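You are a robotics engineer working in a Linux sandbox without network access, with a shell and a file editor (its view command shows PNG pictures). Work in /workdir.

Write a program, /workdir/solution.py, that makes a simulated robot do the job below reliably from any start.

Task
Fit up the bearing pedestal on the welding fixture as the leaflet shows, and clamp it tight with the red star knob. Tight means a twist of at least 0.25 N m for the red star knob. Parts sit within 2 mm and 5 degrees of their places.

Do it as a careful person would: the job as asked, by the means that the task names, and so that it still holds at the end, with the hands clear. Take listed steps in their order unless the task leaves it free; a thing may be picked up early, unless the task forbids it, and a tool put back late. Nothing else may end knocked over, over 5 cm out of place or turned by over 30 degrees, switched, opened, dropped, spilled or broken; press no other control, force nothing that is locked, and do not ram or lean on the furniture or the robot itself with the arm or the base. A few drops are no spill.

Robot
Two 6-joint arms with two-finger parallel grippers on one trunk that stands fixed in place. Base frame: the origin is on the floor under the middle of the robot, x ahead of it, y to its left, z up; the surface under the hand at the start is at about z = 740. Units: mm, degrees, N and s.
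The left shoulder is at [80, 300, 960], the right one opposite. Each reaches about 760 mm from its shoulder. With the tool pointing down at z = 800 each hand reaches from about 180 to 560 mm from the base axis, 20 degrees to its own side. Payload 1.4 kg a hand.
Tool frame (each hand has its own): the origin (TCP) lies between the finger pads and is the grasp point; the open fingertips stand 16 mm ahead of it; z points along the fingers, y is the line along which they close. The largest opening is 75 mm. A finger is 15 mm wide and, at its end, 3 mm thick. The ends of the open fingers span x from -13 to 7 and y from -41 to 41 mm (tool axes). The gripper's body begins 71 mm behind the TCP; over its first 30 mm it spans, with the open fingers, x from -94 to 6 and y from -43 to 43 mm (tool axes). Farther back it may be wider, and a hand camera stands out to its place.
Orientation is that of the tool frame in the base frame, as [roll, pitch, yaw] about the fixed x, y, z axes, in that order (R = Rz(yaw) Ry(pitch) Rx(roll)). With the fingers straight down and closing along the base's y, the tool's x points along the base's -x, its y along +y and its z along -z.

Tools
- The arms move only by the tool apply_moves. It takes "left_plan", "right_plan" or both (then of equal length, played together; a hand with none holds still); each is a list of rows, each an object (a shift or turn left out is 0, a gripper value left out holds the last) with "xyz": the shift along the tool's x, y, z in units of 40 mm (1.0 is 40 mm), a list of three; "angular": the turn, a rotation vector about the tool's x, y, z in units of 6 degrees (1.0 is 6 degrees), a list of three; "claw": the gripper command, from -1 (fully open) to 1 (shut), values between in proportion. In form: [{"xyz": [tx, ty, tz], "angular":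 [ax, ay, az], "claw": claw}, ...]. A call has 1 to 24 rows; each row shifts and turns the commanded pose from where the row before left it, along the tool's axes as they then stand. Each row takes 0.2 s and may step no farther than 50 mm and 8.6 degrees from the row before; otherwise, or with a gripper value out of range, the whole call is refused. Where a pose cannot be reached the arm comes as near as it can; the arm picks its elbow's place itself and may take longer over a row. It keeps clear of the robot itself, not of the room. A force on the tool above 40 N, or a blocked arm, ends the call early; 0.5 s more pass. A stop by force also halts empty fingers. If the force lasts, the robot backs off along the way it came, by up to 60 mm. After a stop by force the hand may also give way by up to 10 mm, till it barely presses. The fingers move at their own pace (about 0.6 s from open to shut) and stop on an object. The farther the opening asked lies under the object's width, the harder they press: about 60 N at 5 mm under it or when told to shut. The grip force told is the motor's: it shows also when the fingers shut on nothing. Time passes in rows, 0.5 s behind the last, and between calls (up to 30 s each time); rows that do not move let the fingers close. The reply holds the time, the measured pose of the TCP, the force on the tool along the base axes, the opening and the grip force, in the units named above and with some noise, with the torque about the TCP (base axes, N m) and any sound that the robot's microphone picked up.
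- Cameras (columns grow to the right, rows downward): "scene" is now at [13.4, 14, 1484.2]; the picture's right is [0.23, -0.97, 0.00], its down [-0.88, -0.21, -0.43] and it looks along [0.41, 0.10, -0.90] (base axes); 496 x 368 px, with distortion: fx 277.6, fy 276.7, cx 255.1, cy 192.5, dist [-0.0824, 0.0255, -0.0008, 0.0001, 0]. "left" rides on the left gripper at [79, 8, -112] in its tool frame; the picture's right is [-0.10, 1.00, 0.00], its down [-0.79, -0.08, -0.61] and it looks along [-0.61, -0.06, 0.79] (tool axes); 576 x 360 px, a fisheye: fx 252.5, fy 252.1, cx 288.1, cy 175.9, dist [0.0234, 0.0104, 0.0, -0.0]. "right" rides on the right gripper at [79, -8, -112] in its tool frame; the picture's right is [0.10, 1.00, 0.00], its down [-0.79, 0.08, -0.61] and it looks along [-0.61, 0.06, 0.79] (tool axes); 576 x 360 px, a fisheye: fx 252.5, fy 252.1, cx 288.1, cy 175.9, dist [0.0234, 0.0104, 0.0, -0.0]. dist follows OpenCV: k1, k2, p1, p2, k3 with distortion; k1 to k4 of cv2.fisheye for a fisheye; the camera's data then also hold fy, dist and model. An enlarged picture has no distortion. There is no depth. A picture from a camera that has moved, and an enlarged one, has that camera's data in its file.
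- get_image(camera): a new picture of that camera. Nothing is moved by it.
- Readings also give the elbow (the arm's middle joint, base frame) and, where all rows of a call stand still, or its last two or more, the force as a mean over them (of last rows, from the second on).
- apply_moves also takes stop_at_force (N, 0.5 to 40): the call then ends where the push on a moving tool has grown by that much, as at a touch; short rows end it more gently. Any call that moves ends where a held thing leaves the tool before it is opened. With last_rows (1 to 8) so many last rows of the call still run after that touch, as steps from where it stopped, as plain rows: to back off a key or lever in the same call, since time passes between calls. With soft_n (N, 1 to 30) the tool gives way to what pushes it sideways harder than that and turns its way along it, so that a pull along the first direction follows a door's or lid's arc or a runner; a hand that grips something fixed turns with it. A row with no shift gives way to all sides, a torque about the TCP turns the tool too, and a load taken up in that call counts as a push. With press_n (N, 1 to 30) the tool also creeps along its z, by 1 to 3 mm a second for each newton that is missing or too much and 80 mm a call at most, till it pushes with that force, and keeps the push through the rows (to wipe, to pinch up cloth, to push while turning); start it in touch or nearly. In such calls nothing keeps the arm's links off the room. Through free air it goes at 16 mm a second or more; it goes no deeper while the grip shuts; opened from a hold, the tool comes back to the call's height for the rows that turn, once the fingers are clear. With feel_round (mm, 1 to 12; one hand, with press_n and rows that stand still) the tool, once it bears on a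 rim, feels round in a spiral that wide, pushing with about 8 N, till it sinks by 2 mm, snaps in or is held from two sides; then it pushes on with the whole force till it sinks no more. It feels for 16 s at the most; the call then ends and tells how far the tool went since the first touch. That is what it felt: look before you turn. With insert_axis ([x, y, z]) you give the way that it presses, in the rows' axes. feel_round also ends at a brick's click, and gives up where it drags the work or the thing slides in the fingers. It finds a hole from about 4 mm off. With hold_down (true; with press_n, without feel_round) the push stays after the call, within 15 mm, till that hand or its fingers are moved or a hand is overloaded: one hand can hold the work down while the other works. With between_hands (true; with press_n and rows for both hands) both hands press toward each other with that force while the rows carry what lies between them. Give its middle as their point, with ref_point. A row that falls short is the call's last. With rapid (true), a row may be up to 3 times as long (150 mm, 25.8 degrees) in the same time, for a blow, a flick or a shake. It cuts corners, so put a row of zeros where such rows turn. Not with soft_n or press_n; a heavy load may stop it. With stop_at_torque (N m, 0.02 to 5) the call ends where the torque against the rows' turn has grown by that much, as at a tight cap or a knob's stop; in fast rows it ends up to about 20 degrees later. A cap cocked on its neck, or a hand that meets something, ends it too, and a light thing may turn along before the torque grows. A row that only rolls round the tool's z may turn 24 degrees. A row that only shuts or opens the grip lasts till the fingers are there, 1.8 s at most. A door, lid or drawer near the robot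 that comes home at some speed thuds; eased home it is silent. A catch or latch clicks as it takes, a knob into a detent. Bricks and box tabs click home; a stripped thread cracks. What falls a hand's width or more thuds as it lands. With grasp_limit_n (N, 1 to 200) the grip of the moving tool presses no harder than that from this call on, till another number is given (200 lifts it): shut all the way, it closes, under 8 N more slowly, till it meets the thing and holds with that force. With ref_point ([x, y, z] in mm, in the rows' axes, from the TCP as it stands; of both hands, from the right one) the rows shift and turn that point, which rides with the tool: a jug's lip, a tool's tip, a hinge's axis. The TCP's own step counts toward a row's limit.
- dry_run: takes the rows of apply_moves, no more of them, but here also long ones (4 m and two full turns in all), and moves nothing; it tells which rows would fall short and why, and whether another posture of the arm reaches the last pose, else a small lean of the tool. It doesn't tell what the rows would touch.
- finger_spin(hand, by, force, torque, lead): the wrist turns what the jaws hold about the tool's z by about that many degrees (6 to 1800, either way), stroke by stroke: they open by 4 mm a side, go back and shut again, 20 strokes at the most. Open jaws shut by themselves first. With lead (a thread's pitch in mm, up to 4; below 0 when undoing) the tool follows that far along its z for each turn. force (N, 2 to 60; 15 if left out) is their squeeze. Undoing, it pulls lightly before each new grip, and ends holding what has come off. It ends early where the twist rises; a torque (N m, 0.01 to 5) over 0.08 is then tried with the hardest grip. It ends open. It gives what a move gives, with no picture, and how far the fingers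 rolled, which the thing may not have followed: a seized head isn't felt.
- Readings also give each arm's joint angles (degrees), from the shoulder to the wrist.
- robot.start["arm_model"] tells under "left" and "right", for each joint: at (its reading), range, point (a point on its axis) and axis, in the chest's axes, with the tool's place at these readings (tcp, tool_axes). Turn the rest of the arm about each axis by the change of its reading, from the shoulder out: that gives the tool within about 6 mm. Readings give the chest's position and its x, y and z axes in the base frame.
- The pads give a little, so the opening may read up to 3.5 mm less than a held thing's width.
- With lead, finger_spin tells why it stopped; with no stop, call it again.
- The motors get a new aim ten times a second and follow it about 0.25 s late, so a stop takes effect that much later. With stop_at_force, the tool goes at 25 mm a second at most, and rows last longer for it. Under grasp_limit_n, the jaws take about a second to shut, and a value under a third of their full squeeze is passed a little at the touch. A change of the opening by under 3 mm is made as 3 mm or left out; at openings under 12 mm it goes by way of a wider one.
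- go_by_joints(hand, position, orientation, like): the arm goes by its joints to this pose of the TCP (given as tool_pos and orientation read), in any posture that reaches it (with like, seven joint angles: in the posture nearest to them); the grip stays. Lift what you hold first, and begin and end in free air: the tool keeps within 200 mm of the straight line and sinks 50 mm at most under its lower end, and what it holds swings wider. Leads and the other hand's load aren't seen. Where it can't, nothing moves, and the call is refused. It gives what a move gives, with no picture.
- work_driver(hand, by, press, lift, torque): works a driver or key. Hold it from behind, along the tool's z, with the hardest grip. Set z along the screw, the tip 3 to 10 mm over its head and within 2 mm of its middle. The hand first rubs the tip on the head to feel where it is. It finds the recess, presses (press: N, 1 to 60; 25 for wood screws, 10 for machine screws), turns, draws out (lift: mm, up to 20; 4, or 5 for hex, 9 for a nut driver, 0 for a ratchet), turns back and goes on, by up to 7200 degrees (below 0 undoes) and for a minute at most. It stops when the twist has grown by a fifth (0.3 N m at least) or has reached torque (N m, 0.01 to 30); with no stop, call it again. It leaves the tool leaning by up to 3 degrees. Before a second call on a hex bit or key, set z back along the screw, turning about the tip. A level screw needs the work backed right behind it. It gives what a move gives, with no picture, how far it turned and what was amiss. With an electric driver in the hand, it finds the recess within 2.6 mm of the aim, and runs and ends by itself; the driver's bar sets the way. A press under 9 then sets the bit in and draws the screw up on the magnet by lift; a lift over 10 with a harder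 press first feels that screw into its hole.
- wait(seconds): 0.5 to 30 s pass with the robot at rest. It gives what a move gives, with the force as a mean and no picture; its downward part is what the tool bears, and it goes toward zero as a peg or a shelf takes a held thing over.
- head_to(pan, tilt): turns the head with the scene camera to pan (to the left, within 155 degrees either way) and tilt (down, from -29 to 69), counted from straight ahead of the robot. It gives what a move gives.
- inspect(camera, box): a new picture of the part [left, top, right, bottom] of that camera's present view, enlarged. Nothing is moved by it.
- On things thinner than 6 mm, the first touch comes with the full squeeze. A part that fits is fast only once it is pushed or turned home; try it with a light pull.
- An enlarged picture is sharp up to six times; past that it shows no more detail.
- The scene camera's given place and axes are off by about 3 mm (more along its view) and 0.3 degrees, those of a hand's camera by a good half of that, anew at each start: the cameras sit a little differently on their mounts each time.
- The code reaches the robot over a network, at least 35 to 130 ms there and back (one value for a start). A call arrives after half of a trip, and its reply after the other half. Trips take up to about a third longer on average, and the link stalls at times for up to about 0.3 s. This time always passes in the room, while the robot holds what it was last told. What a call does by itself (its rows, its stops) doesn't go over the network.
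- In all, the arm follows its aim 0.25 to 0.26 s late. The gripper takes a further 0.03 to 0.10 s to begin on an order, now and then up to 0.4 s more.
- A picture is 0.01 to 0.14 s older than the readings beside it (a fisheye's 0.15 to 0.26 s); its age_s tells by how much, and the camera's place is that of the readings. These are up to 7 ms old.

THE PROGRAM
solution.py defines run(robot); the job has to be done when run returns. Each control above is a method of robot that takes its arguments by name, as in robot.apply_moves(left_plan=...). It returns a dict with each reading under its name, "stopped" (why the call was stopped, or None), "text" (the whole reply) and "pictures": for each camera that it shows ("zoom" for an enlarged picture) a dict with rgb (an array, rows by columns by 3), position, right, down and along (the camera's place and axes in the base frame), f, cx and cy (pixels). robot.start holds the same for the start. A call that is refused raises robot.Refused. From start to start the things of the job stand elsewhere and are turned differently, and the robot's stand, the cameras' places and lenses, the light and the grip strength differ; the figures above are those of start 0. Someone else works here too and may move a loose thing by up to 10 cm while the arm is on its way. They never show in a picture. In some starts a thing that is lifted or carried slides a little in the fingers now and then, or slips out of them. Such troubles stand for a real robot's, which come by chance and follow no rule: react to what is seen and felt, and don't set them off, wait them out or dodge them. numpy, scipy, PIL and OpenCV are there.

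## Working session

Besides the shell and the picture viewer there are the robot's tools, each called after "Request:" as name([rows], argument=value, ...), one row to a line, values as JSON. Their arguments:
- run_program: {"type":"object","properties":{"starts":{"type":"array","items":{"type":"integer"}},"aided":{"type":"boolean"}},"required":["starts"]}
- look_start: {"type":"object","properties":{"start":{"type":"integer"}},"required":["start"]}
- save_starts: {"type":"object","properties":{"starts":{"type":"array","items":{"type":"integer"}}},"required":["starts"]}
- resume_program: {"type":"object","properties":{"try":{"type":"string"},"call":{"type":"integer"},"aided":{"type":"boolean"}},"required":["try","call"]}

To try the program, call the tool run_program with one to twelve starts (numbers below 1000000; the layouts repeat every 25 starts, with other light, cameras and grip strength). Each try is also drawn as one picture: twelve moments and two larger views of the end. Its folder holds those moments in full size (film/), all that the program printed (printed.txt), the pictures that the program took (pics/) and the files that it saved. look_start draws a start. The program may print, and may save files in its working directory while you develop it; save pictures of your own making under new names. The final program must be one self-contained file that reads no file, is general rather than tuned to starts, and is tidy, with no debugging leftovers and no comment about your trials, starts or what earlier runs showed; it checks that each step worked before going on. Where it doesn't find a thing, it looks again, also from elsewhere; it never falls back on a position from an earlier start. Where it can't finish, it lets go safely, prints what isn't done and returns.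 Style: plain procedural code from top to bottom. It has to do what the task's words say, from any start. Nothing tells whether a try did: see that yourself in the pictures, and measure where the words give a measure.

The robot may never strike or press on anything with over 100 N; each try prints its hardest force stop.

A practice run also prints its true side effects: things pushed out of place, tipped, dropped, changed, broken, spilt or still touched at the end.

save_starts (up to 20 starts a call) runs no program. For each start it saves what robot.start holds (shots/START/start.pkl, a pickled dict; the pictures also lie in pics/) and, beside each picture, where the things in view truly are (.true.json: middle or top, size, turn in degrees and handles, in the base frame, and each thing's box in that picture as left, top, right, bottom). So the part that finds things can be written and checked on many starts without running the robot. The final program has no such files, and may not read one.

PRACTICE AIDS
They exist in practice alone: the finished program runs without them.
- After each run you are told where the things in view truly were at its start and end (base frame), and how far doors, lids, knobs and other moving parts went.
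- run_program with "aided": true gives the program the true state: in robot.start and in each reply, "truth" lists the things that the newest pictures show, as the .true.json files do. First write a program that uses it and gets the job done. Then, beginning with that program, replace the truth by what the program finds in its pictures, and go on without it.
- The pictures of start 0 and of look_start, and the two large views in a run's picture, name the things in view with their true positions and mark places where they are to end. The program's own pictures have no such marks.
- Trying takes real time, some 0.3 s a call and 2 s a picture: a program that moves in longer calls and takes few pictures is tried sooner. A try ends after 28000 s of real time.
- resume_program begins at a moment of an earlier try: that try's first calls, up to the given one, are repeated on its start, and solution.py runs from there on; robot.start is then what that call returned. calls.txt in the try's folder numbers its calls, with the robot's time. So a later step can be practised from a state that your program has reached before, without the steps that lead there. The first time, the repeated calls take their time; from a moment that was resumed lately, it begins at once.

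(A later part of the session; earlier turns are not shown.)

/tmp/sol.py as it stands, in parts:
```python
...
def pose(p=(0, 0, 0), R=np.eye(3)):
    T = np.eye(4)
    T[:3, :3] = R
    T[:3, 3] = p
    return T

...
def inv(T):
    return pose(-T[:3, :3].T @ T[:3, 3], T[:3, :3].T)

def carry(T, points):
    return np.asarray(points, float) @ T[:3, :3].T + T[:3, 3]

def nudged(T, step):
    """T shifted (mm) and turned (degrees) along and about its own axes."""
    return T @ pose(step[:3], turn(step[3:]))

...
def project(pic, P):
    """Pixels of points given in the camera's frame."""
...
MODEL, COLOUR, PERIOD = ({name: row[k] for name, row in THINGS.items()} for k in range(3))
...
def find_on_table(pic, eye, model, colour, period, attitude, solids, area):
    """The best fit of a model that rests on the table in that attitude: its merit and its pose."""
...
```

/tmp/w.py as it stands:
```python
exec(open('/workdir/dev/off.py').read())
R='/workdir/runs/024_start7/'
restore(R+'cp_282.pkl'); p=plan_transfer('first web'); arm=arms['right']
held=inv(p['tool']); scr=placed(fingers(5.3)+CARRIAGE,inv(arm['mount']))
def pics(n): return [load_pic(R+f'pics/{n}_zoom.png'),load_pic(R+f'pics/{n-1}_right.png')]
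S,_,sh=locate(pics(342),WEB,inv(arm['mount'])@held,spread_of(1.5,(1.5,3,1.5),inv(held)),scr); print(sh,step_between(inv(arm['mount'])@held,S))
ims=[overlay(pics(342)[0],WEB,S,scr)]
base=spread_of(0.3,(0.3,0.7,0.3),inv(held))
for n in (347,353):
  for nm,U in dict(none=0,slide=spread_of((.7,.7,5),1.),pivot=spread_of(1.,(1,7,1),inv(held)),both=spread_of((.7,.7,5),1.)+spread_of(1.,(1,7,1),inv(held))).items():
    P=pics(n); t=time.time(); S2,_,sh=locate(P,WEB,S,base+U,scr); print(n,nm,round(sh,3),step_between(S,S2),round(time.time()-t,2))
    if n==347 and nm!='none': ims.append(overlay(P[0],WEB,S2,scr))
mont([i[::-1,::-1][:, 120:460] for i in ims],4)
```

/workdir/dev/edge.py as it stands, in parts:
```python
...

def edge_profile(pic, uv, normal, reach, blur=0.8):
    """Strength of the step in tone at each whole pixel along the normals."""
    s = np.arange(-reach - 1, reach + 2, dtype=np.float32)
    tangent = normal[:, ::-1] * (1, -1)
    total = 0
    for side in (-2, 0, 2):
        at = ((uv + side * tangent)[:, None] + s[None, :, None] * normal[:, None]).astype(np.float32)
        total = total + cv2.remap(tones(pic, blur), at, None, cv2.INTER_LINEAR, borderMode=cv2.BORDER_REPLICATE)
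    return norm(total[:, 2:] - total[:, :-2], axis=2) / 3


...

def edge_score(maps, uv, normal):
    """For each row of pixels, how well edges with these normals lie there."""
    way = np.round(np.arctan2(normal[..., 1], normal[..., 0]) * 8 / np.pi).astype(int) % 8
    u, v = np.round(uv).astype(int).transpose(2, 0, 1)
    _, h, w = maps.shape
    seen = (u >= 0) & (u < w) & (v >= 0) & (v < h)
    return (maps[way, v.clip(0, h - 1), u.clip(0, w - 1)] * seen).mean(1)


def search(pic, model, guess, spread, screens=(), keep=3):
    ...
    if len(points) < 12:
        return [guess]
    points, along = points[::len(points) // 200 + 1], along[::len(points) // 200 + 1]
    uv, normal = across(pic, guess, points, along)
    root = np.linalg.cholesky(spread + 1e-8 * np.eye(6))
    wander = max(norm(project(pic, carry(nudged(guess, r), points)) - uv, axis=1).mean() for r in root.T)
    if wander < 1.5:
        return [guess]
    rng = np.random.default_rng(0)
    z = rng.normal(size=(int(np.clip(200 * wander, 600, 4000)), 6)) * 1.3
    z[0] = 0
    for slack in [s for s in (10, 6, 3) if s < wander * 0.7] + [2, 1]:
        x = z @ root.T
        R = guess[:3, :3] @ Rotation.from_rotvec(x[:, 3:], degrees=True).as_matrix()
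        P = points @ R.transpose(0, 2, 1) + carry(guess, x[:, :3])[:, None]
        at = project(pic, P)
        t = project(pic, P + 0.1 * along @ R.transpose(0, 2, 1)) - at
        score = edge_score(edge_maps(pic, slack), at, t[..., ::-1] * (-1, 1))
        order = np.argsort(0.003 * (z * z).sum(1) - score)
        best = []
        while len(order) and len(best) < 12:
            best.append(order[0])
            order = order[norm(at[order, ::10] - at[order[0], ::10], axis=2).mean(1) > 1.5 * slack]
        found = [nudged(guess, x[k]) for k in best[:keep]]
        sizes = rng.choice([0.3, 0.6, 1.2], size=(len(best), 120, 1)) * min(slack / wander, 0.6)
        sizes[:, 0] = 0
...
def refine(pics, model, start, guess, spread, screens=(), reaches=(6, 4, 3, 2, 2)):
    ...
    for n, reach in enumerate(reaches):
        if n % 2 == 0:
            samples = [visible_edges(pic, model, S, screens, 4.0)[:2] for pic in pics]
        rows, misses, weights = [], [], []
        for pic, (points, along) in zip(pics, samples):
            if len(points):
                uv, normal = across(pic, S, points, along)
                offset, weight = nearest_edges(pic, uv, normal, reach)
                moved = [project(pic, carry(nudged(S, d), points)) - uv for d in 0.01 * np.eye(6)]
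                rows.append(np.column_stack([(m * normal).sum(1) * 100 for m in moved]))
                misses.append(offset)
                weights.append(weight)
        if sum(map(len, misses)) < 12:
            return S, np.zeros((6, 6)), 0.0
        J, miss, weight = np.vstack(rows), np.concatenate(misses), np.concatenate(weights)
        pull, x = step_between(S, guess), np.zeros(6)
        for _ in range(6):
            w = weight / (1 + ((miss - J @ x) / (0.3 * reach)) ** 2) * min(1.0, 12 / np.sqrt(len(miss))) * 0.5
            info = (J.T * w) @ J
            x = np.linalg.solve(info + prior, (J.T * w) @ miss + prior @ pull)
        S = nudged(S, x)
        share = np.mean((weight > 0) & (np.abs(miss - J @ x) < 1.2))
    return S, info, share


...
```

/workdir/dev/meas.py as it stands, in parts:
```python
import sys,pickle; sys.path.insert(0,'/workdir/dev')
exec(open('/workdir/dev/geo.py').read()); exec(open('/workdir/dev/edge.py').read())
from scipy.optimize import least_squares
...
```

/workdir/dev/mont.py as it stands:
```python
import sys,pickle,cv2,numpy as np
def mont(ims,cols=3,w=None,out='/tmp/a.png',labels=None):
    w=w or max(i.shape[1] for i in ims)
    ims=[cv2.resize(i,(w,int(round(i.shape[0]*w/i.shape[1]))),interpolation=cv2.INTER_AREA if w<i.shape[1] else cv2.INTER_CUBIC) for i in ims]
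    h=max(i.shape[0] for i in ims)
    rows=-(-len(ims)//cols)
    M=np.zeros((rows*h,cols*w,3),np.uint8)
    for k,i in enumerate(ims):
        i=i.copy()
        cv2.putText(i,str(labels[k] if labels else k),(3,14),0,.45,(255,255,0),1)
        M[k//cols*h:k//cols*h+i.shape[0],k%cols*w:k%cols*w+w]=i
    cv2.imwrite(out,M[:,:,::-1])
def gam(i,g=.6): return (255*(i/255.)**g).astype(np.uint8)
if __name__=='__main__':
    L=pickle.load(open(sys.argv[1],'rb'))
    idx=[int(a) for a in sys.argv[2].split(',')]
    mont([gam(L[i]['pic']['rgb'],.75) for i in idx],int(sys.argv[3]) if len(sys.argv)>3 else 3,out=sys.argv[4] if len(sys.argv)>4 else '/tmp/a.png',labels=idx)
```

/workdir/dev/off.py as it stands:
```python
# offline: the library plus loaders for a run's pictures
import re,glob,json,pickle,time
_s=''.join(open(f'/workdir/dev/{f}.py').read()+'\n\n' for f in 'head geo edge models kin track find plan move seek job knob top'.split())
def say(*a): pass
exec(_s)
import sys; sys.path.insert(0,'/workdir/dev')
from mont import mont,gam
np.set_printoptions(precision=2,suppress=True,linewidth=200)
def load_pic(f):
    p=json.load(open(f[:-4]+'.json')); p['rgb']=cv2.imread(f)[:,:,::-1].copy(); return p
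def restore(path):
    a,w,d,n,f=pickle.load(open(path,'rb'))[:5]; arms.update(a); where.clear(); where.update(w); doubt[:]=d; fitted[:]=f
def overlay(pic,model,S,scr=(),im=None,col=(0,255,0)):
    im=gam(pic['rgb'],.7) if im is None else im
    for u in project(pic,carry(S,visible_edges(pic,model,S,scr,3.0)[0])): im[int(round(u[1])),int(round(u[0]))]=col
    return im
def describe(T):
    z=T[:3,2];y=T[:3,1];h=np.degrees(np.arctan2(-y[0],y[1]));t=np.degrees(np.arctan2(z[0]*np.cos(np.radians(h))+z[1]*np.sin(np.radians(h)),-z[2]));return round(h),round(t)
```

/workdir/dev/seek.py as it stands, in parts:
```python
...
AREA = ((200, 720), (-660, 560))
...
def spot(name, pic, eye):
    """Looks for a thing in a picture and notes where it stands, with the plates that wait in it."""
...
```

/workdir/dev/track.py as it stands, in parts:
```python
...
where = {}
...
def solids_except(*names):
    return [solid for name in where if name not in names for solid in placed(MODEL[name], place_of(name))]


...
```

View /tmp/a.png

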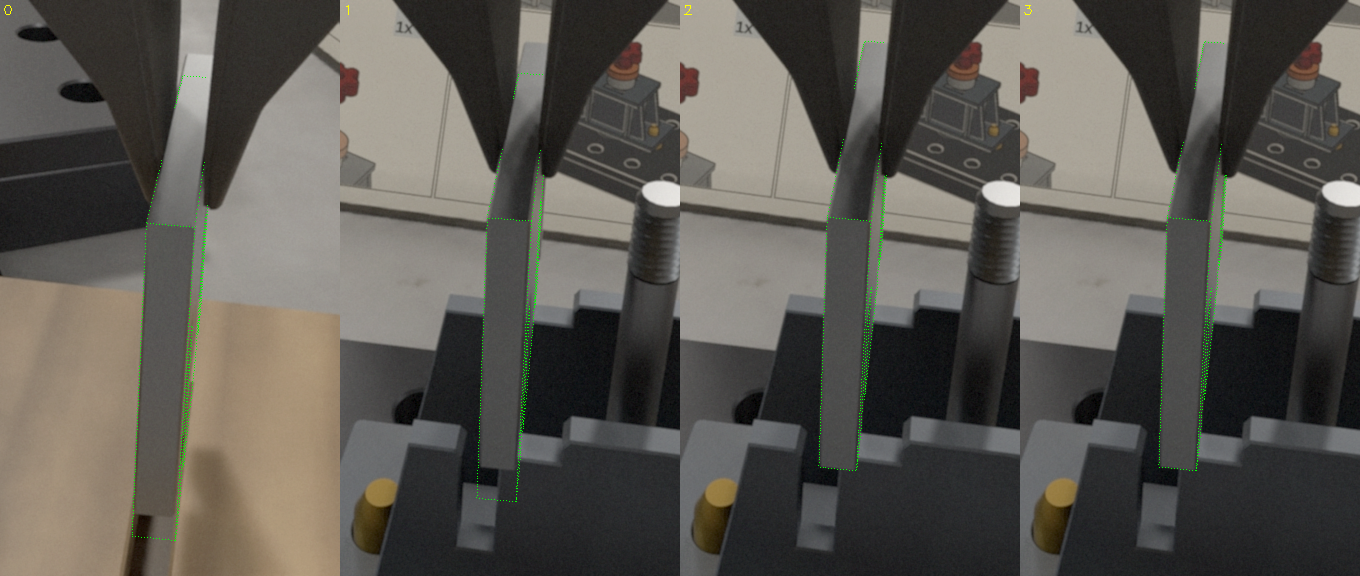

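```bash
cd /workdir; cp -r dev dev_024; python3 - <<'P'
s=open('dev/edge.py').read()
s=s.replace('''def edge_profile(''','''def levers(pic, seen_as, points, uv, normal):
    """How far edge points move across their edges for a step of the pose."""
    moved = [project(pic, carry(nudged(seen_as, d), points)) - uv for d in 0.01 * np.eye(6)]
    return np.column_stack([(m * normal).sum(1) * 100 for m in moved])


def worth(J):
    """Weights under which the few edge points that alone fix some part of the pose count for more."""
    own = ((J @ np.linalg.inv(J.T @ J + np.eye(6))) * J).sum(1)
    return own + 0.5 * own.mean()


def edge_profile(''')
s=s.replace('def edge_score(maps, uv, normal):','def edge_score(maps, uv, normal, weights=None):')
s=s.replace('return (maps[way, v.clip(0, h - 1), u.clip(0, w - 1)] * seen).mean(1)','return np.average(maps[way, v.clip(0, h - 1), u.clip(0, w - 1)] * seen, 1, weights)')
s=s.replace('''    rng = np.random.default_rng(0)
''','''    rng, weights = np.random.default_rng(0), worth(levers(pic, guess, points, uv, normal))
''')
s=s.replace('t[..., ::-1] * (-1, 1))','t[..., ::-1] * (-1, 1), weights)')
s=s.replace('''                moved = [project(pic, carry(nudged(S, d), points)) - uv for d in 0.01 * np.eye(6)]
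                rows.append(np.column_stack([(m * normal).sum(1) * 100 for m in moved]))
''','''                rows.append(levers(pic, S, points, uv, normal))
''')
s=s.replace('share = np.mean((weight > 0) & (np.abs(miss - J @ x) < 1.2))','share = np.average((weight > 0) & (np.abs(miss - J @ x) < 1.2), weights=worth(J))')
open('dev/edge.py','w').write(s)
P
python3 /tmp/w.py
```

```text
0.8112153634520923 [-0.38 -0.43  1.91 -0.69 -0.35  0.01]
347 none 0.456 [ 0.07  0.45 -0.11  0.49  0.01 -0.01] 0.14
347 slide 0.8 [-1.77  0.37 -2.43  0.53  2.69  0.12] 0.36
347 pivot 0.728 [-1.91 -1.24 -2.46 -0.29  2.8   2.21] 0.33
347 both 0.805 [-1.99  0.36 -2.54  0.5   2.79  0.09] 0.36
353 none 0.435 [ 0.6   0.44 -0.24  0.39 -0.46 -0.  ] 0.14
353 slide 0.685 [-1.19  0.45 -1.96  0.48  3.25  0.05] 0.36
353 pivot 0.768 [-2.47  0.4  -2.35  0.48  3.67 -0.02] 0.36
353 both 0.775 [-2.67  0.39 -2.53  0.5   3.65 -0.03] 0.38
```

View /tmp/a.png

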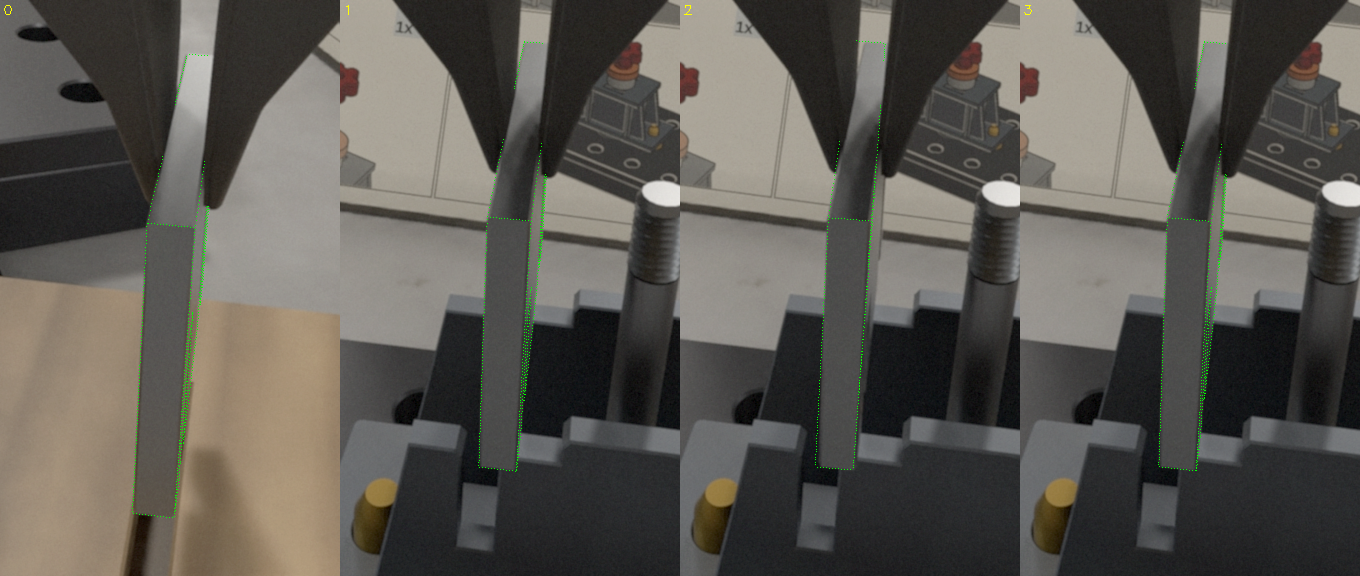

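```bash
cd /workdir; cat > /tmp/s.py <<'P'
exec(open('/workdir/dev/off.py').read())
out=[]
def say(*a): out.append(f"{a[1][:7]} {a[2]}")
for i in (1,3,4,5,7,8):
    f=sorted(glob.glob(f'/workdir/runs/024_start{i}/survey_*.pkl'),key=lambda f:int(f.split('_')[-1][:-4]))[0]
    pic,eye,_=pickle.load(open(f,'rb')); where.clear(); out.clear(); t=time.time()
    for name in ("fixture", "rack", "rest", "pin holder", "tip holder", "tray", "knob", "pad", "first pin", "second pin", "boss"): spot(name,pic,eye)
    fp=[]
    for n in ('first pin','boss','pad','knob','top plate','foot plate'):
        m,T=find_on_table(pic,eye,MODEL[n],COLOUR[n],PERIOD[n],np.eye(4),solids_except(),AREA); fp.append(f"{n[:5]} {m:.2f}")
    print(i,' '.join(out),'| false:',' '.join(fp),round(time.time()-t))
P
python3 /tmp/s.py
```

```text
1 fixture 1.09 rack 1.06 rest 1.01 pin hol 1.11 tip hol 1.07 tray 0.83 knob 0.9 pad 1.04 first p 1.04 second  0.99 boss 0.99 | false: first 0.58 boss 0.81 pad 0.00 knob 0.58 top p 0.68 foot  0.63 16
3 fixture 1.12 rack 1.12 rest 1.04 pin hol 1.14 tip hol 1.07 tray 0.88 knob 0.88 pad 1.13 first p 1.05 second  0.94 boss 1.01 | false: first 0.74 boss 0.77 pad 0.00 knob 0.63 top p 0.69 foot  0.56 16
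4 fixture 1.09 rack 1.05 rest 1.01 pin hol 1.12 tip hol 1.05 tray 0.9 knob 0.86 pad 1.08 first p 1.06 second  0.98 boss 1.03 | false: first 0.67 boss 0.84 pad 0.48 knob 0.59 top p 0.71 foot  0.58 14
5 fixture 1.1 rack 1.11 rest 1.02 pin hol 1.04 tip hol 1.09 tray 0.92 knob 0.89 pad 1.07 first p 0.99 second  0.91 boss 1.03 | false: first 0.64 boss 0.81 pad 0.62 knob 0.52 top p 0.63 foot  0.56 14
7 fixture 1.09 rack 1.09 rest 0.98 pin hol 1.1 tip hol 1.09 tray 0.96 knob 0.87 pad 1.08 first p 0.97 second  0.89 boss 1.0 | false: first 0.00 boss 0.66 pad 0.00 knob 0.00 top p 0.67 foot  0.72 19
8 fixture 1.06 rack 1.03 rest 0.92 pin hol 1.03 tip hol 1.09 tray 0.88 knob 0.92 pad 1.01 first p 0.99 second  0.89 boss 0.87 | false: first 0.61 boss 0.81 pad 0.00 knob 0.56 top p 0.62 foot  0.61 17
```

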